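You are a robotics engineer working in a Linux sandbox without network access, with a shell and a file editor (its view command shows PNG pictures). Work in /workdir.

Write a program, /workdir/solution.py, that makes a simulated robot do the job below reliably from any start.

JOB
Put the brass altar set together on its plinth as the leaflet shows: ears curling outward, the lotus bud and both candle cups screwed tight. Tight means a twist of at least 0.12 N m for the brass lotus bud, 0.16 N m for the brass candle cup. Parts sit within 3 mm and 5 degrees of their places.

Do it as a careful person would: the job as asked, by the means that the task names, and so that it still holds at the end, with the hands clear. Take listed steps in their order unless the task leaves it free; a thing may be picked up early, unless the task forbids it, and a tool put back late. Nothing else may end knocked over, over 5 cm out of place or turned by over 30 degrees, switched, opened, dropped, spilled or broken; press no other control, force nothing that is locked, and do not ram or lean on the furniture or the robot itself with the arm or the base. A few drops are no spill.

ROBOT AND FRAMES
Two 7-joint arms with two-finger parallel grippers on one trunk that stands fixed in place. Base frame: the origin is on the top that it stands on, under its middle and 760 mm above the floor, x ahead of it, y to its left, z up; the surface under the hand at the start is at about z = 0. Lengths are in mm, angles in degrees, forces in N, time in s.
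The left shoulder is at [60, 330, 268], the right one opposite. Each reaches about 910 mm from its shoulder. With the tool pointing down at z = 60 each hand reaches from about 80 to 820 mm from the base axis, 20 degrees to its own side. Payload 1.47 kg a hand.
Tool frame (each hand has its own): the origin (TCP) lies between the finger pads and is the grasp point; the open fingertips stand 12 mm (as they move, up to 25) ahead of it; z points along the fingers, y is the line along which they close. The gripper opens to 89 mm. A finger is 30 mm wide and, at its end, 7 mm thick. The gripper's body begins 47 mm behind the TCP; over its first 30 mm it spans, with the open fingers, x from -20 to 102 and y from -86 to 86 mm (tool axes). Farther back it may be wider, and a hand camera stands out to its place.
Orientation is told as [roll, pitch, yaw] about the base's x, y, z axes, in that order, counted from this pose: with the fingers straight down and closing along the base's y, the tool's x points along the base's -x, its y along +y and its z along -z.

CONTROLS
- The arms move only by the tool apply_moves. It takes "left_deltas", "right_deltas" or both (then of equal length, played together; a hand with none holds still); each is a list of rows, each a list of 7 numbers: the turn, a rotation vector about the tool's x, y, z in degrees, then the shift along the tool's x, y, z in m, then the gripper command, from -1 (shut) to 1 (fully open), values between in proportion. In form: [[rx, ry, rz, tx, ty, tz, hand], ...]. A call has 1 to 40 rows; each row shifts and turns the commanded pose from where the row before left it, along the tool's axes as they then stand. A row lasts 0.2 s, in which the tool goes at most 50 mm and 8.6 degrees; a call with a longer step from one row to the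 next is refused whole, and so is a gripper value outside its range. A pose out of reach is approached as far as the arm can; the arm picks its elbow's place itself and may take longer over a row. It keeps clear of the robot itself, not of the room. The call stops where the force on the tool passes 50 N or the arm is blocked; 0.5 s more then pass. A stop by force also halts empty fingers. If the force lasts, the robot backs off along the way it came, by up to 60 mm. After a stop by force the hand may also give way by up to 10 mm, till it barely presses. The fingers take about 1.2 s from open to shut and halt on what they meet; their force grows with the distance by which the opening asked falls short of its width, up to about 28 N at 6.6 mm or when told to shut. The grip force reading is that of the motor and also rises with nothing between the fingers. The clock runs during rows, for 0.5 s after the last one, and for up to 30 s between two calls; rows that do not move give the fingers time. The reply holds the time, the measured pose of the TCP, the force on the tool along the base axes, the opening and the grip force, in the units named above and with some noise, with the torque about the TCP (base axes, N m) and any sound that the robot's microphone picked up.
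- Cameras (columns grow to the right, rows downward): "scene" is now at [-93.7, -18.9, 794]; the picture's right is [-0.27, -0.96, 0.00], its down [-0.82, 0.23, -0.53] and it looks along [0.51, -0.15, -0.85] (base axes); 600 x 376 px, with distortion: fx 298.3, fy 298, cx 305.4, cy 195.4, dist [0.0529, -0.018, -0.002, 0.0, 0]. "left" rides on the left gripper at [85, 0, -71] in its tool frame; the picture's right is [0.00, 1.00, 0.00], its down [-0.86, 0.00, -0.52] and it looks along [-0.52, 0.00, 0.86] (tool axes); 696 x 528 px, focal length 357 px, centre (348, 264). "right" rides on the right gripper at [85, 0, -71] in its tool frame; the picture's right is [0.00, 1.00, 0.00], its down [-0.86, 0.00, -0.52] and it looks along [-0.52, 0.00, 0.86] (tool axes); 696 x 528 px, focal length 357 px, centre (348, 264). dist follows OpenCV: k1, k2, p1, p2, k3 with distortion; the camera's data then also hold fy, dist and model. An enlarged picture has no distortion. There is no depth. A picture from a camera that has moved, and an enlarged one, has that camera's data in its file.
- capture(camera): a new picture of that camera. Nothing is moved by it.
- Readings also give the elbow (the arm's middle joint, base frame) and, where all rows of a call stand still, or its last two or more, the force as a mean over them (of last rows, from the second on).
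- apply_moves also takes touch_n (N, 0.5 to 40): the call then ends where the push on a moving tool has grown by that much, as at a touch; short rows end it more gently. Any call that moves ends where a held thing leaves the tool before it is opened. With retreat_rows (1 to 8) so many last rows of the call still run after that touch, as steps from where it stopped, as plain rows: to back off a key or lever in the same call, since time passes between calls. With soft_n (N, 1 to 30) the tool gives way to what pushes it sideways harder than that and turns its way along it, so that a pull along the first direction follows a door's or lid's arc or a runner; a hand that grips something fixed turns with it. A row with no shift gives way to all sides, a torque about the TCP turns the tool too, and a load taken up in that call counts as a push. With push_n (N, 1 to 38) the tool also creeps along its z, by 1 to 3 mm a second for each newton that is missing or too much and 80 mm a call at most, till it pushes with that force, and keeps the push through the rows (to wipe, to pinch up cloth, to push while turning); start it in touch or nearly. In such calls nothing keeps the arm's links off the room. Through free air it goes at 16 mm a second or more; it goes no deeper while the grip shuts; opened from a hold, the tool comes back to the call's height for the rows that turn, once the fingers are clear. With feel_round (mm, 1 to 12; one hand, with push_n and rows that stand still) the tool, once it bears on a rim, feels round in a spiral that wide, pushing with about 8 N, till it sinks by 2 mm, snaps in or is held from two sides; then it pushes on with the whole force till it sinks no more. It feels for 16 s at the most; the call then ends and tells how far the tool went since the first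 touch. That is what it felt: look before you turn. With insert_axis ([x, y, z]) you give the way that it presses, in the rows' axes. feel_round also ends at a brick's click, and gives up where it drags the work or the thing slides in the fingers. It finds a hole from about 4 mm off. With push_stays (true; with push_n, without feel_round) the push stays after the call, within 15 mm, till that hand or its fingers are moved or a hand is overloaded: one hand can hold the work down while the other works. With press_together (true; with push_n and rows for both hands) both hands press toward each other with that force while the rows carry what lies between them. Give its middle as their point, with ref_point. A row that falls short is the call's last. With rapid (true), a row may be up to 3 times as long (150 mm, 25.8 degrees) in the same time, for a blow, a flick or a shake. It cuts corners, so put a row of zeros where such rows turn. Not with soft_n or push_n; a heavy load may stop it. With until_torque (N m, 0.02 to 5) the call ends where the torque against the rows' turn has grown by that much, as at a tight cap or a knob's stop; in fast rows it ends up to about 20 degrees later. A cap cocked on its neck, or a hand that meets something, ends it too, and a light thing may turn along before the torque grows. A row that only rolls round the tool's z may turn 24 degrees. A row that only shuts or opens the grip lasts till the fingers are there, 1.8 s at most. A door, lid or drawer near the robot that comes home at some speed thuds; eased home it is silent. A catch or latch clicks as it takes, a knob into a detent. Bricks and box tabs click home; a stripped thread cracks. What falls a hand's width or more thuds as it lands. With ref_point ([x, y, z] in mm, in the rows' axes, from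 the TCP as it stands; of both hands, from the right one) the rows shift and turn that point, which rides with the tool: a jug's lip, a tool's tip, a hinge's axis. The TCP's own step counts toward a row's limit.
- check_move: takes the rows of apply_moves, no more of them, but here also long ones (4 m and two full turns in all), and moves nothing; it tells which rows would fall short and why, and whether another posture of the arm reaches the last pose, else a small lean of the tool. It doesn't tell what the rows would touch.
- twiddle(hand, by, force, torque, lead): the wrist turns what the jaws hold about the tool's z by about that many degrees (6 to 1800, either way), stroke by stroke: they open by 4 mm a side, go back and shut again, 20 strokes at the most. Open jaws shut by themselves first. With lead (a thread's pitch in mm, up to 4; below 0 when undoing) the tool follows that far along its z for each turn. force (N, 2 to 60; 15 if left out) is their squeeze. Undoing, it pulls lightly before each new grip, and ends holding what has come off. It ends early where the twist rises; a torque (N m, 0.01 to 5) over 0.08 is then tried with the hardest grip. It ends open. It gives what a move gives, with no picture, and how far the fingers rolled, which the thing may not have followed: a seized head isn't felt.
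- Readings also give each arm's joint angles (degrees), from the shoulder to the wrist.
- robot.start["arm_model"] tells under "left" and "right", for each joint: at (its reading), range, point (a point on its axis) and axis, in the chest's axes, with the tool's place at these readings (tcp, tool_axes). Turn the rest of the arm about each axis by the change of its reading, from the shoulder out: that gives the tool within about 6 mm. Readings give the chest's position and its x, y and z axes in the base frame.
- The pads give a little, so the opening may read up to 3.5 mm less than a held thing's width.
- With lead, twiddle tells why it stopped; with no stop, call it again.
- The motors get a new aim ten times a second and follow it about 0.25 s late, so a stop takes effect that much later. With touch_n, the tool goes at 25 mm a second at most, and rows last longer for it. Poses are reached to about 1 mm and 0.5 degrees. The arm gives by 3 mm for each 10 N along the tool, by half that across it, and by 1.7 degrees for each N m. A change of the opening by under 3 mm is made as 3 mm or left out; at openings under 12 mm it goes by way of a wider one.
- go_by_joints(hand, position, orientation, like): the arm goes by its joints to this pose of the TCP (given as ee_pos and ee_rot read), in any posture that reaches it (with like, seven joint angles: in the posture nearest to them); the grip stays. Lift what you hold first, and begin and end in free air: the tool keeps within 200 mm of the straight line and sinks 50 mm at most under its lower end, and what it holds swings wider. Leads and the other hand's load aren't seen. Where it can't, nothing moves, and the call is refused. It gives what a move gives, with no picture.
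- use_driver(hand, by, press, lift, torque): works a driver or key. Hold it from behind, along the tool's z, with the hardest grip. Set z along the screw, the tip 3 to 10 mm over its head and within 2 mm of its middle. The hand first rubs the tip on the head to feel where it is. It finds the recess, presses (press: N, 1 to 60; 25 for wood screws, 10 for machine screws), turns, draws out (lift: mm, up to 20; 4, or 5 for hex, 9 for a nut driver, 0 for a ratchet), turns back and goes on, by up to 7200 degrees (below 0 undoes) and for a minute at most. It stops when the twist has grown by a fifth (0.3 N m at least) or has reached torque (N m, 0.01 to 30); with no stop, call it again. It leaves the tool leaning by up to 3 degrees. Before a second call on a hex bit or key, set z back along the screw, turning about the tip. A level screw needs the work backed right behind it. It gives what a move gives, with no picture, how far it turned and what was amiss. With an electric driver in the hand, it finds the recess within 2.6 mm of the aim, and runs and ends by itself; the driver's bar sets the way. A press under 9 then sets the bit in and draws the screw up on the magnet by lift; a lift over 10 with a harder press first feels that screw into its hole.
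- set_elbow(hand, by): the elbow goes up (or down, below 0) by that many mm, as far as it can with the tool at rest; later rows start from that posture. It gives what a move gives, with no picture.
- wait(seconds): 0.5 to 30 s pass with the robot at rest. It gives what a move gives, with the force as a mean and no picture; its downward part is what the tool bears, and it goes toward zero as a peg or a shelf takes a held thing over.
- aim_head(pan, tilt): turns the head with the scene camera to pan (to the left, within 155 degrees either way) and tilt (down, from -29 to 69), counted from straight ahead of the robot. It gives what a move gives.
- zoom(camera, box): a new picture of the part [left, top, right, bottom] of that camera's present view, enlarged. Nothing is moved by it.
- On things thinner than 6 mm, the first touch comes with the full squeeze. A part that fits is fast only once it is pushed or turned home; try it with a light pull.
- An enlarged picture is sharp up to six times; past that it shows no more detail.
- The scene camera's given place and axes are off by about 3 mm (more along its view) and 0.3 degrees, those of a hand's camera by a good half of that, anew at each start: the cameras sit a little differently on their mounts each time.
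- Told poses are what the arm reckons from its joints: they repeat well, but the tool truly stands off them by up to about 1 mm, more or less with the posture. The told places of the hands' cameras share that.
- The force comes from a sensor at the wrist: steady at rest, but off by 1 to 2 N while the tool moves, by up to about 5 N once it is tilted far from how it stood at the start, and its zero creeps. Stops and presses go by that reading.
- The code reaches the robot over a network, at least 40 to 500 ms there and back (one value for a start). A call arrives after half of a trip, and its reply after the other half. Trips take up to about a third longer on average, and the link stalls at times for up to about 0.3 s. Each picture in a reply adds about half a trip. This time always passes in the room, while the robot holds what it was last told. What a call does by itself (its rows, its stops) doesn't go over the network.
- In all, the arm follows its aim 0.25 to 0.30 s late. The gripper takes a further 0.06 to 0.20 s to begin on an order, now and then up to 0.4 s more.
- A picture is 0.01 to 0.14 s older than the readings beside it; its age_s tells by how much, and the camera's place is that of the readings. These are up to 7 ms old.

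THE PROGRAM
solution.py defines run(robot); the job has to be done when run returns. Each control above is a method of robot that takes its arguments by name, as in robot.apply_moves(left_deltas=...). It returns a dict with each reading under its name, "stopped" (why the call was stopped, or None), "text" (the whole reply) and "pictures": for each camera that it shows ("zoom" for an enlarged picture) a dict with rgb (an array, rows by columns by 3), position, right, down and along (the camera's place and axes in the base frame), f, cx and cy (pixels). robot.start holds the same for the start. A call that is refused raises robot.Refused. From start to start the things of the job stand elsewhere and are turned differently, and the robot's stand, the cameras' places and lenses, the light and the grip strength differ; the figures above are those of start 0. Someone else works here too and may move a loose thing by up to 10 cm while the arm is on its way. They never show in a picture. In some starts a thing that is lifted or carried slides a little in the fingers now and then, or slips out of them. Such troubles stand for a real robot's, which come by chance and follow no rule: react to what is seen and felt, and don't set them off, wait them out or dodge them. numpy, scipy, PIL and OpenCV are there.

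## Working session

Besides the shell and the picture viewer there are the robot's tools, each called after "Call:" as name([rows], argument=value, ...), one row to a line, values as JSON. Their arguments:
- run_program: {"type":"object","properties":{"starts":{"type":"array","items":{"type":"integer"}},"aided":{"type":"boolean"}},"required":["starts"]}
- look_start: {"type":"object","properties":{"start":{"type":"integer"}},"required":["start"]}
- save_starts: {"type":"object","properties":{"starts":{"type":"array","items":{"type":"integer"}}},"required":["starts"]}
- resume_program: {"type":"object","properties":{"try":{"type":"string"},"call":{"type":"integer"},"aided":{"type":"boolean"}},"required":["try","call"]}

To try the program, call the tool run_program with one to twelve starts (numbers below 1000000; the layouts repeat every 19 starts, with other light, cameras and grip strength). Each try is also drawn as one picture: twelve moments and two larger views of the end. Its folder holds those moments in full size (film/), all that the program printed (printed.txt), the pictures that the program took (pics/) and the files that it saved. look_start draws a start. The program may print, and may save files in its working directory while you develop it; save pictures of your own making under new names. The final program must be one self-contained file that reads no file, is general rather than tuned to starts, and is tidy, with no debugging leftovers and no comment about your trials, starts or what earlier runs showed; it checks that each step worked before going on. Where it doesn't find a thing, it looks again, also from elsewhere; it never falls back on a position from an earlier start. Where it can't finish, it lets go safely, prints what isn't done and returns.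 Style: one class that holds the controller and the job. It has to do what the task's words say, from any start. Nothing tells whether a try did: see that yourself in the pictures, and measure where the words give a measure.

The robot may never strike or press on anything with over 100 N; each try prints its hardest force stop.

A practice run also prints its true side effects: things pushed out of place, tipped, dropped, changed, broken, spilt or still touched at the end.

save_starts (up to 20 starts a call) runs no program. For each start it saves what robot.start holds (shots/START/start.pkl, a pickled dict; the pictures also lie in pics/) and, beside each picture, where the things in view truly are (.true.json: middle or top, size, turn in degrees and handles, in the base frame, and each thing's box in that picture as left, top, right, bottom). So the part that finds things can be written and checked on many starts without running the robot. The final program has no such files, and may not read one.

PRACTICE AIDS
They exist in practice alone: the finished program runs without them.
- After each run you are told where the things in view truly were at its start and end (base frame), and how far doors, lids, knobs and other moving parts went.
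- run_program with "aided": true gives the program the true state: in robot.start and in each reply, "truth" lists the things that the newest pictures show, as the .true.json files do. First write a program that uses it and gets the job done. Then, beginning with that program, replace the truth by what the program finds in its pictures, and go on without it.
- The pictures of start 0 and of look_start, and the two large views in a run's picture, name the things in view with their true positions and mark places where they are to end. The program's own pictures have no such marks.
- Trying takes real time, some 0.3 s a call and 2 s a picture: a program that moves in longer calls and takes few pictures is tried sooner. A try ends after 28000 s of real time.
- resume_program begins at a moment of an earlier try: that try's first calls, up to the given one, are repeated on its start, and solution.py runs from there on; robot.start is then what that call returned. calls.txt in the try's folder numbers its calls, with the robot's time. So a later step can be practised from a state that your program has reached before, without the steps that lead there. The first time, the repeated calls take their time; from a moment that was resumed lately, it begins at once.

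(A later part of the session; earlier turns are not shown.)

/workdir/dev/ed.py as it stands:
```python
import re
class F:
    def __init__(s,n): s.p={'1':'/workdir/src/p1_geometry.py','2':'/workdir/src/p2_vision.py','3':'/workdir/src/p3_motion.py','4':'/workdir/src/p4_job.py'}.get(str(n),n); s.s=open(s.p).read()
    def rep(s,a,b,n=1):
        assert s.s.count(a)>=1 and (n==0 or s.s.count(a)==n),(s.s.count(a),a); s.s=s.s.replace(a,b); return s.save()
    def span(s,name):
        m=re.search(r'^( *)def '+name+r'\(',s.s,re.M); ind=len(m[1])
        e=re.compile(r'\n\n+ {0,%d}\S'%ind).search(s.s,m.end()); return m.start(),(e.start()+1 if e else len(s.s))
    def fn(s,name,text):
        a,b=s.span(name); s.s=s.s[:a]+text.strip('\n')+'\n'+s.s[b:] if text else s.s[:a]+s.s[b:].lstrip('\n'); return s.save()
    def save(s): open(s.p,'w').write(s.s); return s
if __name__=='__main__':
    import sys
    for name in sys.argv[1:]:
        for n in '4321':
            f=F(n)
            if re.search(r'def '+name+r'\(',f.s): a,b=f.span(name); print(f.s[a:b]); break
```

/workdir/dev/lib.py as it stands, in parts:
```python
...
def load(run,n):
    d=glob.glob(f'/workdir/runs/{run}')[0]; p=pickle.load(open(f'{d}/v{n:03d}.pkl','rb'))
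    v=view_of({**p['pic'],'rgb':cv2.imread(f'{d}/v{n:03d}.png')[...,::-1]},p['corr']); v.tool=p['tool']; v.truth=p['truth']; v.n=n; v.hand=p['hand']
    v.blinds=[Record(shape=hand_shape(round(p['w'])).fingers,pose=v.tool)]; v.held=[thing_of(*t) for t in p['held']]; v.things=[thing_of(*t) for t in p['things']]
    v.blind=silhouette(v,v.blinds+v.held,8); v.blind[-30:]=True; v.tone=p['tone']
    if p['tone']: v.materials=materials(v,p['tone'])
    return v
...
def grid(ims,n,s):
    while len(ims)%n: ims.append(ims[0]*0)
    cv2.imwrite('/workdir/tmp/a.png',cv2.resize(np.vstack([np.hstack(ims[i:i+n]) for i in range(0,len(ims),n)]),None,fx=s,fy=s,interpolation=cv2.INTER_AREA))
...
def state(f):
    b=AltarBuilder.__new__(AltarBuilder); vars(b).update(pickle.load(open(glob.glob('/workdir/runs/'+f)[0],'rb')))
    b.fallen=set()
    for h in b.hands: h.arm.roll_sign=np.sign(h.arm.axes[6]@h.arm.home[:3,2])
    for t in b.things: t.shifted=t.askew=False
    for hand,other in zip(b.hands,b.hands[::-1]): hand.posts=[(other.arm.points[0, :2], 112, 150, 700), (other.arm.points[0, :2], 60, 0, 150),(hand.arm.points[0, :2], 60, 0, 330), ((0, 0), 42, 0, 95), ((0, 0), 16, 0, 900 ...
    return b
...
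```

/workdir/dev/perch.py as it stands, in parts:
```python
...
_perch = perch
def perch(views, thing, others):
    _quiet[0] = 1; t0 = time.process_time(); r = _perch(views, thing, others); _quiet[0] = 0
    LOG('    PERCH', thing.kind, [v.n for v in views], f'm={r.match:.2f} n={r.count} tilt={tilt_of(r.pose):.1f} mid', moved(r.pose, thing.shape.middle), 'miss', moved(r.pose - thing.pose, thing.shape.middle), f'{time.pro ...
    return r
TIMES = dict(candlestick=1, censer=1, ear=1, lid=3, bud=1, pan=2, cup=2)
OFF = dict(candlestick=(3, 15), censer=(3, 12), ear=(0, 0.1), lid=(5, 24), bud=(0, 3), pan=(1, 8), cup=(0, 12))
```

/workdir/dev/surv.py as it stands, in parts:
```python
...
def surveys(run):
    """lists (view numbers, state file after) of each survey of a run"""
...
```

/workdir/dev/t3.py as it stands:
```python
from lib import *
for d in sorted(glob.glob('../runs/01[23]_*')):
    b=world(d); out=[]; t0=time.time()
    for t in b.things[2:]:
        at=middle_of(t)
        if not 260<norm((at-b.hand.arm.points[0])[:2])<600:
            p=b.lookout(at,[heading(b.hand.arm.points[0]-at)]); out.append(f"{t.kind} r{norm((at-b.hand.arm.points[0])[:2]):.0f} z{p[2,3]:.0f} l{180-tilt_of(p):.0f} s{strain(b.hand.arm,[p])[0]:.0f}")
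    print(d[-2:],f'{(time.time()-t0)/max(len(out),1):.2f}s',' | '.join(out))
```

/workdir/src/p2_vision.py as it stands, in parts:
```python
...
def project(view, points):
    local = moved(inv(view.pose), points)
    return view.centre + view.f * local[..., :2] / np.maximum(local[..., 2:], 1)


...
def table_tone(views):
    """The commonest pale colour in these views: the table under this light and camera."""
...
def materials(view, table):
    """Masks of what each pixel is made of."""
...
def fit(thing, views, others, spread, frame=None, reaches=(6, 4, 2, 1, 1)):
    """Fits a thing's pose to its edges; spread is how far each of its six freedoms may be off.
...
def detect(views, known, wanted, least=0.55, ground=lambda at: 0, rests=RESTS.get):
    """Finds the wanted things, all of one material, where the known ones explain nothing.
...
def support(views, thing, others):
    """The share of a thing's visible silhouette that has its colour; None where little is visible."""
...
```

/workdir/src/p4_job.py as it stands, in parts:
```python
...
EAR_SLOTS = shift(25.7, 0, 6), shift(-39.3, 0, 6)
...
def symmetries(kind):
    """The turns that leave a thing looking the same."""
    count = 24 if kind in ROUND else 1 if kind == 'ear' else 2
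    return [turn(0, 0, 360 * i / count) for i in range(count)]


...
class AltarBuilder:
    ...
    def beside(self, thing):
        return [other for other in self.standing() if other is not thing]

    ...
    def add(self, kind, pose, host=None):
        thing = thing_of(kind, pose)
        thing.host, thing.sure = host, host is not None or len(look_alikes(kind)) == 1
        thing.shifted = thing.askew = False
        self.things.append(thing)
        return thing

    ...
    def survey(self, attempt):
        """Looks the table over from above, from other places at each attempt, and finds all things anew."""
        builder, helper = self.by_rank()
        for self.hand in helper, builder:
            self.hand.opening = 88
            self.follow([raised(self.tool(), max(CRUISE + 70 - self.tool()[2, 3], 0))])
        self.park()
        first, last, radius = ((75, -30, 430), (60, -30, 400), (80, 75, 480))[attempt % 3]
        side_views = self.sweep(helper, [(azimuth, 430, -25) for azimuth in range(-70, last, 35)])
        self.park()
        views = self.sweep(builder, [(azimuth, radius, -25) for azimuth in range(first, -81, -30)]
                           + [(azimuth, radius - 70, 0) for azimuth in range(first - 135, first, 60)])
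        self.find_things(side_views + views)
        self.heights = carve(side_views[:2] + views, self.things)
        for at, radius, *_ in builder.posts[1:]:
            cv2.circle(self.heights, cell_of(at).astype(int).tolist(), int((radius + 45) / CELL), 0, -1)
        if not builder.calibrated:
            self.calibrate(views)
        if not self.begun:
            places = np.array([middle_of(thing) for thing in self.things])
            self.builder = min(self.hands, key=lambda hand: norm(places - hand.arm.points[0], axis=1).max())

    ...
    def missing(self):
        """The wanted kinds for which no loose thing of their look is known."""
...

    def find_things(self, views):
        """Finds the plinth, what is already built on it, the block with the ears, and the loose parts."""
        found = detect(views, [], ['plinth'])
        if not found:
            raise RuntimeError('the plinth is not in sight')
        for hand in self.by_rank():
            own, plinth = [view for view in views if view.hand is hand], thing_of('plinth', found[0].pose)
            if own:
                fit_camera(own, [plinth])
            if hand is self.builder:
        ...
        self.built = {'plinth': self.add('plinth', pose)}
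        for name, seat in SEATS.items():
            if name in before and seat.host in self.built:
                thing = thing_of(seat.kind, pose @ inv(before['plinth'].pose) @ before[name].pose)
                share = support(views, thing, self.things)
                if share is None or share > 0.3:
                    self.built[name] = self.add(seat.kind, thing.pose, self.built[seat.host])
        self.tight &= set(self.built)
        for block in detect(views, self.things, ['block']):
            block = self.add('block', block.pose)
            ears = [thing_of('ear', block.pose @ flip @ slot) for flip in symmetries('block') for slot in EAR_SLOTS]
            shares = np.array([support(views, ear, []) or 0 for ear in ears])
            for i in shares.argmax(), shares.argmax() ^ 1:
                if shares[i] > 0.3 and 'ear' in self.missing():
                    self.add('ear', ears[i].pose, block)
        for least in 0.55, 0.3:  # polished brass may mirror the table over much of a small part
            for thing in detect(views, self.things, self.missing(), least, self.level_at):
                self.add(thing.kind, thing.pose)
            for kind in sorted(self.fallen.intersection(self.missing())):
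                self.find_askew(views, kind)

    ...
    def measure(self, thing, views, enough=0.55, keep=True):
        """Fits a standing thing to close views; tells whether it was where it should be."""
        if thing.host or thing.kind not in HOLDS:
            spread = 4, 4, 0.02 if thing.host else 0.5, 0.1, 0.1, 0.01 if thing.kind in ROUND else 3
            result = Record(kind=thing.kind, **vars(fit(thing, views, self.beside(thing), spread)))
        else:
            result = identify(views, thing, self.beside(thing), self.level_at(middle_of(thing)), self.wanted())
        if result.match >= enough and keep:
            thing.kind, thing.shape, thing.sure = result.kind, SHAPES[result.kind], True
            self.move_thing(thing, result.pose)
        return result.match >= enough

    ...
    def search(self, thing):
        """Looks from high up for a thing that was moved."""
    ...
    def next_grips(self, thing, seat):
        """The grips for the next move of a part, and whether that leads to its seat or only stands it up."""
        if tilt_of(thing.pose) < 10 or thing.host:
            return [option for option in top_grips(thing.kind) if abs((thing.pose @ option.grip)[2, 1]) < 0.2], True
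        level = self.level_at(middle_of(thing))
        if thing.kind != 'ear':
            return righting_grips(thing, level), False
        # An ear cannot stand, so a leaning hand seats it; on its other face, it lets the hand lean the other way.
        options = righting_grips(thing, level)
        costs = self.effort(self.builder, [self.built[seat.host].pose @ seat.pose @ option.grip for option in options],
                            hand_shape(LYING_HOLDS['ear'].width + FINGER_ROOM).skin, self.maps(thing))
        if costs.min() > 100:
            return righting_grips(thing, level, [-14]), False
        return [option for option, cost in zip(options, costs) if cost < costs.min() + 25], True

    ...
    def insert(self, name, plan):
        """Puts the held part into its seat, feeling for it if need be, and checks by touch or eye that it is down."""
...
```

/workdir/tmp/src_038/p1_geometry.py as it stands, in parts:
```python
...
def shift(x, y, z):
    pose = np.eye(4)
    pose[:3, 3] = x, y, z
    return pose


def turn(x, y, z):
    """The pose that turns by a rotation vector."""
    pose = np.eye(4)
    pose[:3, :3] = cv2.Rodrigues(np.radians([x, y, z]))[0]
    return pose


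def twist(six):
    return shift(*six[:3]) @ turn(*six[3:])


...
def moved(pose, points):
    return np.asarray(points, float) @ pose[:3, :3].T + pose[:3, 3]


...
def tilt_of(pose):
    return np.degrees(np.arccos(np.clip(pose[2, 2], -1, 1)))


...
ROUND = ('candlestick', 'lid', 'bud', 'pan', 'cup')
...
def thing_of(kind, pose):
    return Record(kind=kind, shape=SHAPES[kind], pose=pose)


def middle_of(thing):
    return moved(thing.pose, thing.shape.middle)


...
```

Call:
run_program(starts=[103,104,105,107], aided=true)

```text
start 103: the program ran to its end; ended at 1765 s after 756 calls; force stops 0; side effects: none; picture: runs/039_start103/film.png
truly, at the start (base frame, mm): rosewood plinth middle [385.0, -112.0, 16.0], turned -51.0 degrees; brass censer middle [295.0, -211.0, 47.0], turned -53.0 degrees; brass ear middle [173.0, 84.0, 44.0], turned -72.0 degrees; brass ear middle [193.0, 22.0, 44.0], turned -72.0 degrees; censer lid middle [200.0, -316.0, 23.0], turned 38.0 degrees; brass candlestick middle [423.0, -335.0, 62.0], turned -12.0 degrees; brass drip pan middle [513.0, -301.0, 8.0], turned -51.0 degrees; brass candlestick middle [324.0, -379.0, 62.0], turned 9.0 degrees; brass drip pan middle [520.0, -398.0, 8.0], turned -46.0 degrees; brass lotus bud middle [201.0, -445.0, 13.0], turned 40.0 degrees; brass candle cup middle [265.0, -301.0, 13.0], turned -147.0 degrees; brass candle cup middle [400.0, -441.0, 13.0], turned 3.0 degrees; altar set leaflet middle [532.0, 13.0, 133.0], turned -52.0 degrees; blue plug middle [545.0, -546.0, 7.0], turned -51.0 degrees; yellow plug middle [570.0, -577.0, 7.0], turned -51.0 degrees; slotted block middle [182.0, 57.0, 11.0], turned -72.0 degrees
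truly, at the end (base frame, mm): rosewood plinth middle [385.0, -112.0, 16.0], turned -51.0 degrees; brass censer middle [385.0, -112.0, 72.0], turned -51.0 degrees; brass ear middle [166.0, 72.0, 25.0], turned -114.0 degrees; brass ear middle [343.0, -59.0, 113.0], turned 129.0 degrees; censer lid middle [200.0, -316.0, 23.0], turned 38.0 degrees; brass candlestick middle [459.0, -206.0, 87.0], turned -12.0 degrees; brass drip pan middle [513.0, -301.0, 8.0], turned -51.0 degrees; brass candlestick middle [310.0, -19.0, 87.0], turned 3.0 degrees; brass drip pan middle [520.0, -398.0, 8.0], turned -46.0 degrees; brass lotus bud middle [201.0, -445.0, 13.0], turned 40.0 degrees; brass candle cup middle [262.0, -303.0, 13.0], turned -147.0 degrees; brass candle cup middle [396.0, -441.0, 13.0], turned 3.0 degrees
Trouble: the ear slipped out of the fingers.
Trouble: the ear cannot be made out.
Trouble: the ear cannot be made out.
Trouble: the ear cannot be made out.
Trouble: the ear cannot be made out.
Trouble: the ear cannot be made out.
Trouble: the ear cannot be made out.
Trouble: the ear cannot be made out.
Trouble: the ear cannot be made out.
Trouble: the ear cannot be made out.
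Trouble: the ear cannot be made out.
Trouble: the ear cannot be made out.
Not done: second ear, lid, bud, first pan, second pan, first cup, second cup.
real 1535 sim 1765.3 looks 260

start 104: the program ran to its end; ended at 2455 s after 1234 calls; force stops 0; side effects: none; picture: runs/039_start104/film.png
truly, at the start (base frame, mm): rosewood plinth middle [392.0, -89.0, 16.0], turned -49.0 degrees; brass censer middle [310.0, -189.0, 47.0], turned -47.0 degrees; brass ear middle [223.0, 134.0, 44.0], turned -58.0 degrees; brass ear middle [257.0, 79.0, 44.0], turned -58.0 degrees; censer lid middle [206.0, -329.0, 23.0], turned 72.0 degrees; brass candlestick middle [431.0, -303.0, 62.0], turned -49.0 degrees; brass drip pan middle [526.0, -270.0, 8.0], turned -50.0 degrees; brass candlestick middle [336.0, -372.0, 62.0], turned -172.0 degrees; brass drip pan middle [557.0, -397.0, 8.0], turned 92.0 degrees; brass lotus bud middle [150.0, -18.0, 13.0], turned 80.0 degrees; brass candle cup middle [299.0, -460.0, 13.0], turned 141.0 degrees; brass candle cup middle [463.0, -375.0, 13.0], turned -76.0 degrees; altar set leaflet middle [518.0, 62.0, 133.0], turned -54.0 degrees; blue plug middle [565.0, -514.0, 7.0], turned -50.0 degrees; slotted block middle [238.0, 110.0, 11.0], turned -58.0 degrees; yellow plug middle [591.0, -544.0, 7.0], turned -50.0 degrees
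truly, at the end (base frame, mm): rosewood plinth middle [392.0, -89.0, 16.0], turned -49.0 degrees; brass censer middle [393.0, -89.0, 72.0], turned -50.0 degrees; brass ear middle [350.0, -37.0, 113.0], turned 130.0 degrees; brass ear middle [436.0, -142.0, 113.0], turned -50.0 degrees; censer lid middle [393.0, -90.0, 134.0], turned -139.0 degrees; brass candlestick middle [470.0, -181.0, 87.0], turned -54.0 degrees; brass drip pan middle [315.0, 1.0, 138.0], turned -115.0 degrees; brass candlestick middle [314.0, 1.0, 87.0], turned -176.0 degrees; brass drip pan middle [470.0, -182.0, 141.0], turned 163.0 degrees; brass lotus bud middle [393.0, -90.0, 165.0], turned -125.0 degrees; brass candle cup middle [471.0, -210.0, 151.0], turned -172.0 degrees; brass candle cup middle [530.0, -329.0, 20.0], turned -171.0 degrees
Trouble: the arm fell short of a pose.
Trouble: the bud cannot be made out.
Trouble: the bud cannot be gripped where it lies.
Trouble: the bud cannot be gripped where it lies.
Trouble: injected part is gone.
Trouble: injected part is gone.
Trouble: the cup cannot be made out.
Trouble: the cup cannot be gripped where it lies.
Trouble: the cup cannot be gripped where it lies.
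Trouble: the cup cannot be made out.
Trouble: the cup cannot be gripped where it lies.
Trouble: the cup cannot be made out.
Not done: first cup, second cup.
real 2458 sim 2455.3 looks 331

start 105: the program ran to its end; ended at 1662 s after 863 calls; force stops 0; side effects: none; picture: runs/039_start105/film.png
truly, at the start (base frame, mm): rosewood plinth middle [370.0, -159.0, 16.0], turned -39.0 degrees; brass censer middle [289.0, -262.0, 47.0], turned -44.0 degrees; brass ear middle [142.0, 42.0, 44.0], turned -36.0 degrees; brass ear middle [195.0, 4.0, 44.0], turned -36.0 degrees; brass candlestick middle [492.0, -396.0, 62.0], turned 11.0 degrees; brass drip pan middle [536.0, -317.0, 8.0], turned -39.0 degrees; brass candlestick middle [364.0, -376.0, 62.0], turned 10.0 degrees; brass drip pan middle [581.0, -463.0, 8.0], turned -108.0 degrees; brass lotus bud middle [156.0, -129.0, 13.0], turned -65.0 degrees; brass candle cup middle [526.0, -538.0, 13.0], turned -76.0 degrees; altar set leaflet middle [462.0, 41.0, 133.0], turned -31.0 degrees; blue plug middle [619.0, -549.0, 7.0], turned -39.0 degrees; slotted block middle [165.0, 25.0, 11.0], turned -36.0 degrees; yellow plug middle [650.0, -574.0, 7.0], turned -39.0 degrees; green plug middle [681.0, -599.0, 7.0], turned -39.0 degrees; left party speaker middle [823.0, -434.0, 87.0], turned -39.0 degrees
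truly, at the end (base frame, mm): rosewood plinth middle [370.0, -159.0, 16.0], turned -39.0 degrees; brass censer middle [371.0, -158.0, 72.0], turned -39.0 degrees; brass ear middle [318.0, -116.0, 113.0], turned 142.0 degrees; brass ear middle [423.0, -200.0, 113.0], turned -39.0 degrees; censer lid middle [371.0, -158.0, 134.0], turned 36.0 degrees; brass candlestick middle [278.0, -83.0, 87.0], turned 17.0 degrees; brass drip pan middle [536.0, -317.0, 8.0], turned -39.0 degrees; brass candlestick middle [464.0, -234.0, 87.0], turned 20.0 degrees; brass drip pan middle [581.0, -463.0, 8.0], turned -108.0 degrees; brass lotus bud middle [84.0, -428.0, 12.0], turned 163.0 degrees; brass candle cup middle [195.0, -435.0, 13.0], turned -16.0 degrees; brass candle cup middle [526.0, -538.0, 13.0], turned -76.0 degrees
Trouble: injected part is gone.
Trouble: the bud cannot be gripped where it lies.
Trouble: the bud cannot be gripped where it lies.
Trouble: the bud cannot be gripped where it lies.
Trouble: the bud cannot be gripped where it lies.
Trouble: the bud cannot be gripped where it lies.
Trouble: the bud cannot be gripped where it lies.
Trouble: the bud cannot be gripped where it lies.
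Trouble: the bud cannot be gripped where it lies.
Trouble: the bud cannot be gripped where it lies.
Trouble: the bud cannot be gripped where it lies.
Trouble: the bud cannot be gripped where it lies.
Not done: bud, first pan, second pan, first cup, second cup.
real 1608 sim 1661.6 looks 260

start 107: the program ran to its end; ended at 2958 s after 1517 calls; force stops 0; side effects: al bud was dropped, not set down; al pan1 was dropped, not set down; al cup0 was dropped, not set down; picture: runs/039_start107/film.png
truly, at the start (base frame, mm): rosewood plinth middle [360.0, -109.0, 16.0], turned -42.0 degrees; brass censer middle [276.0, -207.0, 47.0], turned -46.0 degrees; brass ear middle [139.0, 58.0, 44.0], turned -27.0 degrees; brass ear middle [197.0, 29.0, 44.0], turned -27.0 degrees; censer lid middle [208.0, -283.0, 23.0], turned -47.0 degrees; brass candlestick middle [357.0, -459.0, 62.0], turned -26.0 degrees; brass drip pan middle [525.0, -297.0, 8.0], turned -34.0 degrees; brass candlestick middle [191.0, -385.0, 62.0], turned 63.0 degrees; brass drip pan middle [498.0, -465.0, 8.0], turned 135.0 degrees; brass lotus bud middle [196.0, -103.0, 13.0], turned 166.0 degrees; brass candle cup middle [416.0, -359.0, 13.0], turned -69.0 degrees; brass candle cup middle [566.0, -380.0, 13.0], turned 32.0 degrees; altar set leaflet middle [506.0, 92.0, 133.0], turned -56.0 degrees; slotted block middle [164.0, 46.0, 11.0], turned -27.0 degrees
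truly, at the end (base frame, mm): rosewood plinth middle [361.0, -108.0, 16.0], turned -42.0 degrees; brass censer middle [361.0, -108.0, 72.0], turned -43.0 degrees; brass ear middle [312.0, -62.0, 113.0], turned 137.0 degrees; brass ear middle [411.0, -154.0, 113.0], turned -43.0 degrees; censer lid middle [361.0, -109.0, 134.0], turned -137.0 degrees; brass candlestick middle [271.0, -27.0, 87.0], turned 36.0 degrees; brass drip pan middle [448.0, -188.0, 137.0], turned 103.0 degrees; brass candlestick middle [449.0, -188.0, 87.0], turned 135.0 degrees; brass drip pan middle [271.0, -26.0, 137.0], turned -147.0 degrees; brass lotus bud middle [361.0, -109.0, 165.0], turned -59.0 degrees; brass candle cup middle [271.0, -27.0, 155.0], turned -28.0 degrees; brass candle cup middle [449.0, -188.0, 155.0], turned 162.0 degrees
Trouble: the lid cannot be gripped where it lies.
Trouble: the bud cannot be made out.
Trouble: the bud cannot be made out.
Trouble: the bud slipped out of the fingers.
Trouble: the bud cannot be made out.
Trouble: the bud cannot be made out.
Trouble: injected part is gone.
Trouble: injected part is gone.
Trouble: injected part is gone.
Trouble: the cup is not where it was.
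Trouble: the cup is not where it was.
The altar set is put together.
real 3147 sim 2957.9 looks 355
```

```bash
cd /workdir && cat > dev/perchlog.py <<'E'
import sys,re,glob,pickle,numpy as np
for d in sorted(sum((glob.glob('/workdir/runs/'+a) for a in sys.argv[1:]),[])):
    print(d[-12:]); last=None
    for l in open(d+'/log.txt'):
        if 'INJECT' in l: print(' ',re.sub(' +',' ',l.strip())[5:50])
        if 'PERCH' in l:
            kind=l.split()[1]; n=int(re.search(r'\[(\d+)',l)[1]); mid=np.array(re.search(r'mid \[(.*?)\]',l)[1].split(),float)
            T=[t for t in pickle.load(open(f'{d}/v{n:03d}.pkl','rb'))['truth'] if t['name'].endswith(kind)]
            t=min(T,key=lambda t:np.linalg.norm(t['centre']-mid),default=None)
            s='absent' if not t or np.linalg.norm(t['centre']-mid)>60 else f"err {(t['centre']-mid).round(0)} t{t['tilt']}"
            if s=='absent' and last==(kind,s): print(' '+re.search(r'm=\S+',l)[0],end=''); continue
            last=kind,s; print('\n    '[1:],re.sub(r' mid \[.*?\]','',re.sub(' +',' ',l.strip()))[6:],s)
E
python3 dev/perchlog.py '039*' | cut -c1-200
```

```text
039_start103
  INJECT candlestick [ 1.82 11.75 0. ]
     candlestick [23, 24] m=0.76 n=362 tilt=0.2 miss [-0.52 0.65 -1.9 ] 2.9s err [ 1. -0.  2.] t0
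  INJECT censer [-3.54 3.76 0. ]
     censer [35, 36] m=0.71 n=578 tilt=7.9 miss [ 1.09 -0.7 2.95] 3.8s err [0. 0. 1.] t8
     ear [54, 55] m=0.17 n=124 tilt=48.5 miss [-39.37 50.72 13.84] 1.3s absent
 m=0.11 m=0.23 m=0.18 m=0.20  INJECT ear [-0. 0. 0.]
     ear [142, 143] m=0.82 n=223 tilt=19.5 miss [-6.25 7.73 6.05] 1.6s err [-0.  1.  0.] t19
039_start104
  INJECT candlestick [-13.82 0.45 0. ]
     candlestick [23, 24] m=0.77 n=378 tilt=13.9 miss [ 2.99 -0.22 4.35] 2.9s err [0. 0. 0.] t14
  INJECT censer [7.33 2.41 0. ]
     censer [40, 41] m=0.78 n=574 tilt=0.5 miss [6.31 2.6 7.46] 3.7s err [-0.  0.  1.] t0
  INJECT ear [-0.08 -0.01 0. ]
     ear [52, 53] m=0.83 n=171 tilt=1.7 miss [-0.36 -0.1 -0.66] 1.9s err [-0.  1.  1.] t0
  INJECT lid [-12.55 0.94 0. ]
     lid [67, 68] m=0.86 n=327 tilt=27.8 miss [-0.5 0.99 3.37] 3.2s err [-0.  0.  1.] t27
  INJECT lid [-4.68 17.77 0. ]
     lid [74, 75] m=0.75 n=283 tilt=1.5 miss [-6.97 19.19 6.92] 2.9s err [ 0. -0.  1.] t0
  INJECT lid [ 0.13 -10.08 0. ]
     lid [81, 82] m=0.82 n=340 tilt=24.6 miss [-0.44 -0.38 3.53] 3.3s err [0. 1. 1.] t25
  INJECT bud [1.21 1.52 0. ]
     bud [108, 109] m=0.66 n=127 tilt=7.6 miss [-40.54 -68.61 53.76] 1.9s absent
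 m=0.32 m=0.52 m=0.43  INJECT pan [-0.65 -1.86 0. ]
     pan [171, 172] m=0.90 n=401 tilt=0.4 miss [ 0.13 -1.12 -0.7 ] 2.6s err [-0.  1.  1.] t0
  INJECT pan [-2.68 1.97 0. ]
     pan [178, 179] m=0.20 n=327 tilt=21.3 miss [27.98 2.07 4.12] 2.3s absent
 m=0.19  INJECT cup [-2.1 8.88 0. ]
     cup [220, 221] m=0.83 n=174 tilt=36.6 miss [-1.99 6.57 0.89] 2.2s err [-0.  0.  1.] t37
  INJECT cup [-0.44 -9.99 0. ]
     cup [227, 228] m=0.49 n=255 tilt=47.9 miss [ -0.77 -31.27 -5.4 ] 2.3s err [2. 2. 1.] t70
     cup [240, 241] m=0.71 n=227 tilt=57.8 miss [ -0.36 -31.48 -4.93] 2.5s err [1. 2. 1.] t70
     cup [258, 259] m=0.65 n=118 tilt=52.9 miss [-5.68 -3.6 -4.6 ] 2.4s err [  6. -26.   1.] t70
     cup [275, 276] m=0.80 n=105 tilt=56.1 miss [ 8.09 5.99 -5.6 ] 2.1s err [ -7. -36.   2.] t70
     cup [289, 290] m=0.63 n=117 tilt=58.5 miss [ 7.53 7.04 -5.84] 2.2s err [ -7. -37.   2.] t70
     cup [307, 308] m=0.68 n=116 tilt=53.1 miss [-5.74 -4.24 -4.77] 1.8s err [  6. -26.   1.] t70
     cup [324, 325] m=0.68 n=111 tilt=52.6 miss [-5.06 -2.05 -5.45] 2.2s err [  6. -27.   1.] t70
039_start105
  INJECT candlestick [-7.1 -1.49 0. ]
     candlestick [23, 24] m=0.81 n=383 tilt=7.6 miss [4.84 2.58 2.97] 3.0s err [-1. -0.  0.] t8
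  INJECT censer [ -1.45 -10.51 0. ]
     censer [40, 41] m=0.66 n=594 tilt=0.8 miss [ 0.43 -11.02 8.15] 3.7s err [-1.  0.  0.] t0
  INJECT ear [-0.02 0.09 0. ]
     ear [52, 53] m=0.84 n=195 tilt=0.7 miss [-0.06 -0.17 0.46] 1.9s err [-1.  0.  1.] t0
  INJECT lid [-19.88 -8.42 0. ]
     lid [64, 65] m=0.69 n=319 tilt=1.8 miss [-20.87 -6.75 6.96] 3.1s err [1. 1. 1.] t0
  INJECT lid [-6.79 4.66 0. ]
     lid [71, 72] m=0.63 n=310 tilt=23.8 miss [-0.58 0.78 4.82] 3.0s err [-1.  0. -1.] t23
  INJECT lid [17.94 4.71 0. ]
     lid [78, 79] m=0.71 n=343 tilt=3.4 miss [20.46 3.72 7.35] 3.1s err [-1.  1.  1.] t0
  INJECT bud [-0.67 -2.12 0. ]
     bud [93, 94] m=0.39 n=184 tilt=74.2 miss [ 8.1 12.91 -17.07] 2.5s absent
 m=0.55 m=0.33 m=0.41 m=0.32 m=0.26 m=0.28 m=0.32 m=0.39 m=0.42 m=0.31 m=0.36039_start107
  INJECT candlestick [ 7.02 12.14 0. ]
     candlestick [26, 27] m=0.67 n=345 tilt=12.8 miss [-2.21 -1.77 3.95] 2.8s err [-0. -1.  0.] t13
  INJECT censer [-12. -0.15 0. ]
     censer [43, 44] m=0.67 n=558 tilt=0.6 miss [-12.55 -1.73 8.18] 3.9s err [ 0. -1. -0.] t0
  INJECT ear [-0. 0.01 0. ]
     ear [55, 56] m=0.90 n=164 tilt=3.5 miss [-0.04 2.29 -0.18] 1.7s err [-0. -3.  1.] t0
  INJECT lid [-1.12 -5.59 0. ]
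     lid [70, 71] m=0.92 n=342 tilt=18.2 miss [-0.23 0.26 4.03] 3.2s err [-0. -1. -0.] t18
  INJECT lid [-4.65 -4.25 0. ]
     lid [77, 78] m=0.81 n=347 tilt=12.0 miss [-0.39 -1.61 4.41] 3.2s err [ 0.  1. -0.] t15
  INJECT lid [16.37 7.97 0. ]
     lid [84, 85] m=0.87 n=284 tilt=42.1 miss [-3.78 -2.79 3.23] 3.0s err [ 0. -1.  1.] t44
     lid [97, 98] m=0.84 n=298 tilt=43.0 miss [-4.44 -2.75 3.52] 3.1s err [ 0. -1.  0.] t44
  INJECT bud [-0.95 1.59 0. ]
     bud [121, 122] m=0.72 n=71 tilt=12.0 miss [-47.21 -84.27 64.35] 2.0s absent
 m=0.91 m=0.31 m=0.66 m=0.89 m=0.38  INJECT pan [1.63 0.99 0. ]
     pan [233, 234] m=0.88 n=443 tilt=1.0 miss [-0.83 -0.26 -0.5 ] 2.5s err [-0. -1.  0.] t0
  INJECT pan [3.5 1.86 0. ]
     pan [240, 241] m=0.20 n=359 tilt=74.3 miss [11.54 14.3 5.52] 2.2s absent
 m=0.13  INJECT cup [ 1.75 -4.05 0. ]
     cup [267, 268] m=0.35 n=176 tilt=25.5 miss [ -4.08 -0.86 -14.61] 2.5s absent
 m=0.33  INJECT cup [-6.01 -6.83 0. ]
     cup [293, 294] m=0.45 n=109 tilt=54.4 miss [ 9.71 2.9 -4.56] 2.1s err [-38. -22.   1.] t84
     cup [306, 307] m=0.46 n=121 tilt=47.2 miss [10.75 -4.28 -3.96] 2.1s err [-39. -14.  -0.] t84
```

```bash
cd /workdir && grep -n "things\|identify ear\|measure ear\|>drag\|>search\|!! mount\|\[ear\|MOVED.*ear" runs/039_start103/log.txt | sed "s/('[a-dfg-z][a-z]*', \[[^]]*\], [0-9]*),* *//g" | sed -n 5,50p | sed 's/  */ /g' | cut -c1-170
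```

```text
267: look 44 #175 [ear [166.0, 72.0, 25.0] y-114.0 t90] [ear [194.0, 18.0, 43.0] y-72.0 t7]
288: things [('ear', [191.0, 23.0, 45.0], 0), ('ear', [171.0, 85.0, 45.0], 0), ] ['plinth', 'first candlestick', 'second candlestick', 'censer']
305: fit measure ear [56] m=0.35 n=91 sw=0.00 d= [ 0.21 -5.83 0. ] [ 0.02 -0.02 2.15] at [188.15 27.73 6. ]
306:>search block real=489
311: fit measure ear [58] m=0.41 n=91 sw=0.00 d= [ 1.93 -3.7 0. ] [ 0.01 0.03 -0.63] at [191.87 27.86 6. ]
312:>search block real=497
317: fit measure ear [60] m=0.44 n=89 sw=0.00 d= [ 2.48 -0.1 0. ] [ 0.01 0.05 -3.8 ] at [192.42 31.46 6. ]
318:>search block real=504
322: !! mount the ear cannot be made out
360: things [('ear', [193.0, 21.0, 45.0], 0), ('ear', [173.0, 83.0, 45.0], 0), ] ['plinth', 'first candlestick', 'second candlestick', 'censer']
377: fit measure ear [78] m=0.25 n=57 sw=0.00 d= [-8.83 -4.88 -0. ] [-0. -0.01 -7.07] at [161.03 88.5 6. ]
378:>search block real=590
383: fit measure ear [80] m=0.10 n=80 sw=0.00 d= [3.7 1.18 0. ] [-0. 0.01 9.13] at [173.55 94.56 6. ]
384:>search block real=600
389: fit measure ear [82] m=0.20 n=69 sw=0.00 d= [ 6.01 2.67 -0. ] [-0.01 0. 6.85] at [175.87 96.04 6. ]
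390:>search block real=607
394: !! mount the ear cannot be made out
426: things [('ear', [193.0, 23.0, 45.0], 0), ('ear', [173.0, 85.0, 45.0], 0), ] ['plinth', 'first candlestick', 'second candlestick', 'censer']
443: fit measure ear [97] m=0.47 n=81 sw=0.00 d= [ 3.08 -6.07 0. ] [ 0.02 0.02 -2.96] at [193.02 27.49 6. ]
444:>search block real=693
449: fit measure ear [99] m=0.40 n=88 sw=0.00 d= [-3.09 -2.19 0. ] [ 0.03 -0.02 3.52] at [186.86 29.37 6. ]
450:>search block real=701
455: fit measure ear [101] m=0.34 n=82 sw=0.00 d= [-1.37 -5.43 -0. ] [ 0.01 -0.01 2.67] at [188.57 26.13 6. ]
456:>search block real=713
460: !! mount the ear cannot be made out
490: things [('ear', [193.0, 21.0, 45.0], 0), ('ear', [173.0, 83.0, 45.0], 0), ] ['plinth', 'first candlestick', 'second candlestick', 'censer']
507: fit measure ear [115] m=0.19 n=77 sw=0.00 d= [3.41 2.42 0. ] [0.01 0.01 3.69] at [173.27 95.8 6. ]
508:>search block real=800
513: fit measure ear [117] m=0.20 n=93 sw=0.00 d= [ 2.22 -6.91 0.01] [ 0.03 0. -36.3 ] at [172.07 86.47 6.01]
514:>search block real=808
519: fit measure ear [119] m=0.20 n=76 sw=0.00 d= [-8.06 -0.21 0. ] [ 0.01 -0.01 -1.81] at [161.8 93.17 6. ]
520:>search block real=819
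524: !! mount the ear cannot be made out
562: things [('ear', [193.0, 21.0, 45.0], 0), ('ear', [173.0, 83.0, 45.0], 0), ] ['plinth', 'first candlestick', 'second candlestick', 'censer']
579: fit measure ear [137] m=0.60 n=87 sw=0.00 d= [ 1.17 -3.55 0. ] [-0.01 0.09 -0.04] at [191.12 28.01 6. ]
598: look 139 #431 [ear [343.0, -68.0, 188.0] y-165.0 t7]
604: look 141 #435 [ear [343.0, -60.0, 139.0] y129.0 t5]
610: MOVED brass ear [343.0, -60.0, 139.0] [336.0, -51.0, 119.0] yaw 129.0 129.0 tilt 19
617: look 142 #443 [ear [336.0, -51.0, 119.0] y129.0 t19]
626: fit measure ear [144] m=0.98 n=88 sw=0.00 d= [-1.8 -0.77 -0.01] [ 0.01 0.04 -1.98] at [349.02 -70.88 85.81]
646: look 146 #460 [ear [342.0, -71.0, 193.0] y-165.0 t0]
652: look 148 #464 [ear [343.0, -59.0, 140.0] y129.0 t0]
669: look 149 #477 [ear [343.0, -59.0, 113.0] y129.0 t0]
670: fit measure ear [149] m=0.16 n=80 sw=0.00 d= [-2.61 -4.26 0. ] [0. 0. 5.05] at [167.25 89.12 6. ]
671:>search block real=1014
676: fit measure ear [151] m=0.29 n=69 sw=0.00 d= [ 0.25 -3.76 0. ] [ 0.01 -0.02 -8.29] at [170.11 89.62 6. ]
```

```bash
cd /workdir && grep -n "MOVED\|SLID\|thud" runs/039_start103/log.txt | sed -n 1,12p | sed 's/ Tz[-0-9. ]*//; s/ t=[0-9.]*//; s/ q [-0-9 ]*/ /' | cut -c1-170;  python3 - <<'E'
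exec(open('/workdir/dev/lib.py').read())
grid([np.clip(load(r,n).rgb[...,::-1]*1.3,0,255).astype(np.uint8) for r,n in (('039_start103',56),('039_start103',78),('039_start104',108),('039_start104',109),('039_start104',240),('039_start104',241))],3,0.6)
E
```

```text
84:    SLID INJECT candlestick [ 1.82 11.75  0.  ]
86:    MOVED brass candlestick [460.0, -195.0, 105.0] [459.0, -206.0, 87.0] yaw -19.0 -12.0 tilt 0
169:    SLID censer [ 0.36 -0.3   3.01] tilt 0
174:    SLID INJECT censer [-3.54  3.76  0.  ]
176:    MOVED brass censer [381.0, -108.0, 90.0] [385.0, -113.0, 75.0] yaw -51.0 -51.0 tilt 8
252:    MOVED brass ear [173.0, 84.0, 66.0] [166.0, 72.0, 25.0] yaw -72.0 -114.0 tilt 90
596:    SLID ear [-0.6   0.23  5.3 ] tilt 7
608:    SLID INJECT ear [-0.  0.  0.]
610:    MOVED brass ear [343.0, -60.0, 139.0] [336.0, -51.0, 119.0] yaw 129.0 129.0 tilt 19
```

View /workdir/tmp/a.png

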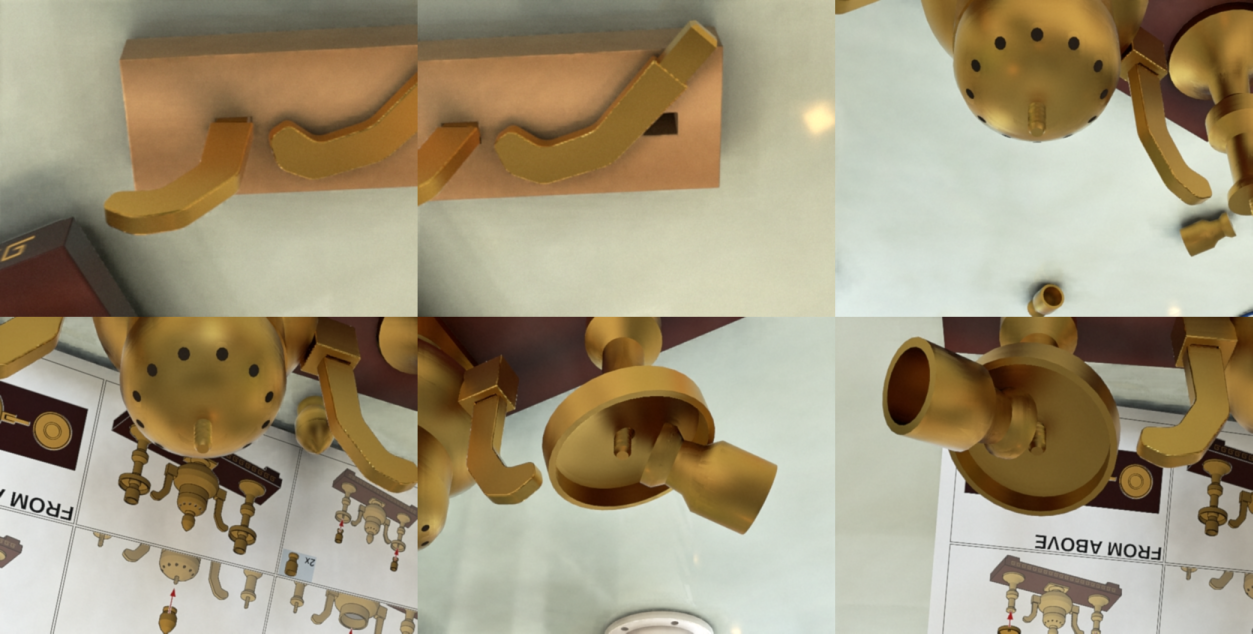

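```bash
cd /workdir && cat tmp/t3.py; cat dev/surv.py
```

```text
import sys; sys.path.insert(0,'/workdir/dev')
import lib; from lib import *
from surv import surveys
src=open('/workdir/src/p2_vision.py').read(); a=src.index('def best_guess'); b=src.index('def evidence_for')
exec(src[a:b].replace("best = Record(gain=gain, thing=thing_of(kind, pose))","best = Record(gain=gain, thing=thing_of(kind, pose)); best.thing.pose[3,3]=1; RAT[tuple(pose[:2,3].round(3))]=gain/seen"),vars(lib)); lib.RAT={}
for run in sys.argv[1:]:
    fs=sorted(glob.glob(f'/workdir/runs/{run}/survey_*.pkl'),key=lambda f:int(f.split('_')[-1][:-4]))
    for f,ns in list(zip(fs,surveys(run)))[:4]:
        b=state(f.split('runs/')[1]); V=[load(run,n) for n in ns]
        for h in b.hands:
            own=[v for v in V if v.hand==h.name]; tone=h.tone or table_tone(own[:6])
            for v in own: v.hand=h; v.tone=tone; v.materials=materials(v,tone)
        t=time.time(); b.find_things(V)
        print(run,len(ns),round(time.time()-t),[(x.kind[:6],*middle_of(x)[:2].round().astype(int).tolist(),round(float(lib.RAT.get(tuple(x.pose[:2,3].round(3)),0)),2)) for x in b.loose() if not x.host and lib.RAT.get(tuple(x.pose[:2,3].round(3)),0)<.72],b.missing())
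import re
def surveys(run):
    """lists (view numbers, state file after) of each survey of a run"""
    out=[];cur=None
    for l in open(f'/workdir/runs/{run}/log.txt'):
        if l.startswith('>survey'): cur=[]
        elif l.startswith('>') and cur is not None: out.append(cur); cur=None
        elif cur is not None and l.startswith('    look'): cur.append(int(l.split()[1]))
    return out
```

```bash
cd /workdir && cat > tmp/t9.py <<'E'
import sys,os; sys.path.insert(0,'/workdir/dev')
os.environ['OMP_NUM_THREADS']=os.environ['OPENBLAS_NUM_THREADS']='1'
import lib; from lib import *
from surv import surveys
S=[]; _s=lib.support
def sup(views,thing,others):
    r=_s(views,thing,others)
    if thing.kind=='ear' and not others: S.append(round(r or 0,2))
    if len(S)==4: raise SystemError
    return r
lib.support=sup
for d in sorted(sum((glob.glob('/workdir/runs/'+a) for a in sys.argv[1:]),[])):
    run=d[14:]; out=run
    fs=sorted(glob.glob(f'{d}/survey_*.pkl'),key=lambda f:int(f.split('_')[-1][:-4]))
    for f,ns in list(zip(fs,surveys(run)))[:4]:
        b=state(f.split('runs/')[1])
        if 'second ear' in b.built: continue
        V=[load(run,n) for n in ns]
        for h in b.hands:
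            own=[v for v in V if v.hand==h.name]; tone=h.tone or table_tone(own[:6])
            for v in own: v.hand=h; v.tone=tone; v.materials=materials(v,tone)
        S.clear()
        try: b.find_things(V)
        except SystemError: pass
        i=int(np.argmax(S)); out+=f"  {S[i]},{S[i^1]}"+'*'*('first ear' in b.built)
    print(out,flush=True)
E
(python3 tmp/t9.py '037*' 039_start103 024_start38 > tmp/o1 2>&1 & python3 tmp/t9.py '038*' '035_start8[2-5]' > tmp/o2 2>&1; wait); cat tmp/o1 tmp/o2 | cut -c1-150
```

```text
024_start38  0.72,0.7  0.63,0.09  0.05,0.04  0.05,0.04*
037_start100  0.73,0.71
037_start101  0.74,0.67
037_start90  0.74,0.74  0.77,0.69
037_start91  0.65,0.6
037_start92  0.72,0.68
037_start94  0.75,0.7  0.78,0.78
037_start95  0.74,0.73
037_start96  0.72,0.7
037_start97  0.68,0.65
037_start98  0.68,0.67
039_start103  0.7,0.66  0.64,0.42  0.66,0.41  0.64,0.43
035_start82  0.78,0.67
035_start83  0.7,0.65
035_start84  0.77,0.71
035_start85  0.7,0.66
038_start102  0.7,0.67
038_start103  0.71,0.67
038_start104  0.67,0.65
038_start105  0.69,0.66
038_start106  0.72,0.6  0.68,0.67
038_start107  0.66,0.64  0.72,0.66
038_start117  0.68,0.67
038_start119  0.74,0.73
038_start93  0.67,0.65
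038_start99  0.68,0.66  0.71,0.63
```

```bash
cd /workdir && python3 - <<'E'
import sys; sys.path.insert(0,'dev')
from ed import F
f=F(2)
f.fn('perch','''
def perch(views, thing, others):
    """Fits a thing that may have missed its seat and lie on top of it; gives its pose and its worst view's match."""
    frame, spread = shift(*middle_of(thing)), (8, 8, 8, 12, 12, 0.01 if thing.kind in ROUND else 12)
    misses = [turn(0, 0, toward) @ twist((off, 0, z, 0, tilt, 0)) @ turn(0, 0, -toward) for toward in range(0, 360, 45)
              for off, z, tilt in ((8, 6, 10), (12, 6, -25), (22, 6, 0), (25, 6, 30), (32, -4, 70))]
    best = Record(pose=thing.pose, match=0)
    for miss in [np.eye(4)] + misses:
        trial = thing_of(thing.kind, frame @ miss @ inv(frame) @ thing.pose)
        trial.pose = fit(trial, views, others, spread, reaches=(12, 9, 7, 5, 3, 2, 1, 1)).pose
        checks = [fit(trial, [view], others, (0.3, 0.3, 0.3, 0.1, 0.1, 0.1), reaches=(1,)) for view in views]
        match = min(check.match * (check.count > 25) for check in checks)
        if match > best.match and norm(middle_of(trial) - middle_of(thing)) < 45:
            best = Record(pose=trial.pose, match=match)
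    return best
''')
f=F(4)
f.rep('''        for block in detect(views, self.things, ['block']):
            block = self.add('block', block.pose)
            ears = [thing_of('ear', block.pose @ flip @ slot) for flip in symmetries('block') for slot in EAR_SLOTS]
            shares = np.array([support(views, ear, []) or 0 for ear in ears])
            for i in shares.argmax(), shares.argmax() ^ 1:
                if shares[i] > 0.3 and 'ear' in self.missing():
                    self.add('ear', ears[i].pose, block)
        for least in 0.55, 0.3:  # polished brass may mirror the table over much of a small part
''','''
    def find_loose(self, views):
        """Finds the block with the ears and the loose parts, first those that are plain to see."""
        slots = []
        for block in detect(views, self.things, ['block']):
            block = self.add('block', block.pose)
            ears = [thing_of('ear', block.pose @ flip @ slot) for flip in symmetries('block') for slot in EAR_SLOTS]
            shares = np.array([support(views, ear, []) or 0 for ear in ears])
            slots = [(shares[i], ears[i].pose, block) for i in (shares.argmax(), shares.argmax() ^ 1)]
        for least, most in (0.55, 1), (0.3, 0.55):  # polished brass may mirror the table over much of a small part
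            for share, pose, block in slots:
                if least < share <= most and 'ear' in self.missing():
                    self.add('ear', pose, block)
''')
f.rep('''    def find_things(self, views):
        """Finds the plinth, what is already built on it, the block with the ears, and the loose parts."""''','''    def find_built(self, views):
        """Finds the plinth and what is already built on it."""''')
f.rep('''        self.find_things(side_views + views)
''','''        self.find_built(side_views + views)
        self.find_loose(side_views + views)
''')
f.rep('''            result = Record(kind=thing.kind, **vars(fit(thing, views, self.beside(thing), spread)))
''','''            results = [fit(thing, views, self.beside(thing), spread)]
            if thing.kind == 'ear' and results[0].match < 0.7:  # it may lean in its slot
                results.append(fit(thing, views, self.beside(thing), (4, 4, 0.1, 0.1, 6, 3), thing.pose))
            result = Record(kind=thing.kind, **vars(max(results, key=lambda result: result.match)))
''')
f.rep("if tilt_of(thing.pose) < 10 or thing.host:","if tilt_of(thing.pose) < (32 if thing.host else 10):")
F('dev/perch.py').rep(" n={r.count}","")
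F('tmp/t3.py').rep("b.find_things(V)","b.find_built(V); b.find_loose(V)").rep("if not x.host and lib.RAT.get(tuple(x.pose[:2,3].round(3)),0)<.72","if x.kind=='ear' or lib.RAT.get(tuple(x.pose[:2,3].round(3)),0)<.72")
E
awk 'length>120' src/*.py; grep -h "fit measure ear" runs/03[78]*/log.txt | grep -o "m=[0-9.]*" | sort | tr '\n' ' '; echo
cat > tmp/t10.py <<'E'
import sys,os,re
exec(open('/workdir/dev/lib.py').read())
for d in sorted(sum((glob.glob('/workdir/runs/'+a) for a in sys.argv[1:]),[])):
    out=''
    for l in open(d+'/log.txt'):
        if 'PERCH' not in l: continue
        kind=l.split()[1]; ns=eval(re.search(r'\[.*?\]',l)[0]); V=[load(d[14:],n) for n in ns]; thing=V[0].things[-1]
        r=perch(V,thing,V[0].things[:-1]); mid=moved(r.pose,thing.shape.middle)
        t=min([t for t in V[0].truth if t['name'].endswith(kind)],key=lambda t:norm(t['centre']-middle_of(thing)),default=None)
        there=t and norm(t['centre']-middle_of(thing))<50
        out+=f" {kind[:3]}{r.match:.2f}"+(f"(e{norm(t['centre']-mid):.0f} t{tilt_of(r.pose):.0f}/{t['tilt']})" if there else '-')
    print(d[-12:],out,flush=True)
E
(OMP_NUM_THREADS=1 python3 tmp/t10.py '039_start10[34]' > tmp/o1 2>&1 & OMP_NUM_THREADS=1 python3 tmp/t10.py '039_start10[57]' > tmp/o2 2>&1; wait); cat tmp/o1 tmp/o2; python3 tmp/t3.py 039_start103; python3 - <<'E'
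exec(open('/workdir/dev/lib.py').read())
for n in 56,58,60,97,137,78,80:
    v=load('039_start103',n); t=min([t for t in v.things if t.kind=='ear'],key=lambda t:norm(project(v,middle_of(t))-(348,264))); o=[x for x in v.things if x is not t]
    r=fit(t,[v],o,(4,4,.1,.1,6,3),t.pose); print(n,round(r.match,2),round(tilt_of(r.pose),1),moved(r.pose,t.shape.middle))
E
```

```text
m=0.60 m=0.61 m=0.61 m=0.64 m=0.64 m=0.65 m=0.65 m=0.66 m=0.66 m=0.67 m=0.67 m=0.68 m=0.68 m=0.68 m=0.68 m=0.69 m=0.69 m=0.69 m=0.69 m=0.71 m=0.71 m=0.71 m=0.72 m=0.72 m=0.72 m=0.72 m=0.72 m=0.72 m=0.72 m=0.72 m=0.73 m=0.73 m=0.73 m=0.74 m=0.74 m=0.74 m=0.76 m=0.77 m=0.77 m=0.79 m=0.80 
039_start103  can0.80(e2 t0/0) cen0.79(e1 t8/8) ear0.21- ear0.09- ear0.16- ear0.13- ear0.15- ear0.80(e1 t19/19)
039_start104  can0.69(e1 t13/14) cen0.71(e1 t0/0) ear0.80(e2 t2/0) lid0.86(e1 t28/27) lid0.70(e1 t2/0) lid0.75(e1 t24/25) bud0.22- bud0.28- bud0.29- bud0.18- pan0.98(e1 t0/0) pan0.13- pan0.13- cup0.85(e2 t36/37) cup0.95(e1 t70/70) cup0.94(e1 t69/70) cup0.89(e1 t70/70) cup0.88(e1 t70/70) cup0.92(e1 t69/70) cup0.87(e1 t70/70) cup0.93(e1 t70/70)
039_start105  can0.82(e1 t8/8) cen0.67(e1 t1/0) ear0.87(e2 t1/0) lid0.71(e2 t2/0) lid0.67(e1 t25/23) lid0.55(e2 t3/0) bud0.25- bud0.23- bud0.37- bud0.18- bud0.20- bud0.48- bud0.18- bud0.16- bud0.19- bud0.18- bud0.23- bud0.19-
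039_start107  can0.66(e1 t13/13) cen0.80(e1 t0/0) ear0.77(e3 t3/0) lid0.94(e1 t18/18) lid0.79(e1 t12/15) lid0.79(e2 t39/44) lid0.76(e1 t42/44) bud0.64- bud0.26- bud0.56- bud0.50- bud0.53- bud0.23- pan0.76(e1 t1/0) pan0.14- pan0.13- cup0.22- cup0.34- cup0.88(e2 t84/84) cup0.89(e1 t83/84)
039_start103 11 19 [('ear', 171, 87, 0.0), ('ear', 191, 25, 0.0), ('candle', 424, -334, 0.71), ('candle', 324, -378, 0.69), ('cup', 402, -440, 0.64), ('bud', 202, -444, 0.57), ('cup', 266, -300, 0.62)] []
039_start103 10 6 [('ear', 191, 23, 0.0), ('ear', 166, 74, 0.91), ('cup', 396, -440, 0.65), ('cup', 262, -302, 0.59), ('bud', 202, -444, 0.56)] []
039_start103 14 6 [('ear', 193, 21, 0.0), ('ear', 166, 72, 0.85), ('cup', 396, -440, 0.62), ('bud', 202, -444, 0.59), ('cup', 262, -302, 0.64)] []
039_start103 11 7 [('ear', 193, 23, 0.0), ('ear', 166, 74, 0.91), ('cup', 396, -442, 0.65), ('bud', 202, -444, 0.58)] []
56 0.81 7.2 [194.27  17.87  42.96]
58 0.71 7.0 [193.37  17.63  43.02]
60 0.78 7.0 [193.43  17.78  43.01]
97 0.73 6.5 [193.7   17.76  43.16]
137 0.96 8.0 [193.44  18.    42.74]
78 0.0 0.0 [173.32  82.72  44.7 ]
80 0.16 6.9 [180.2   83.79  45.75]
```

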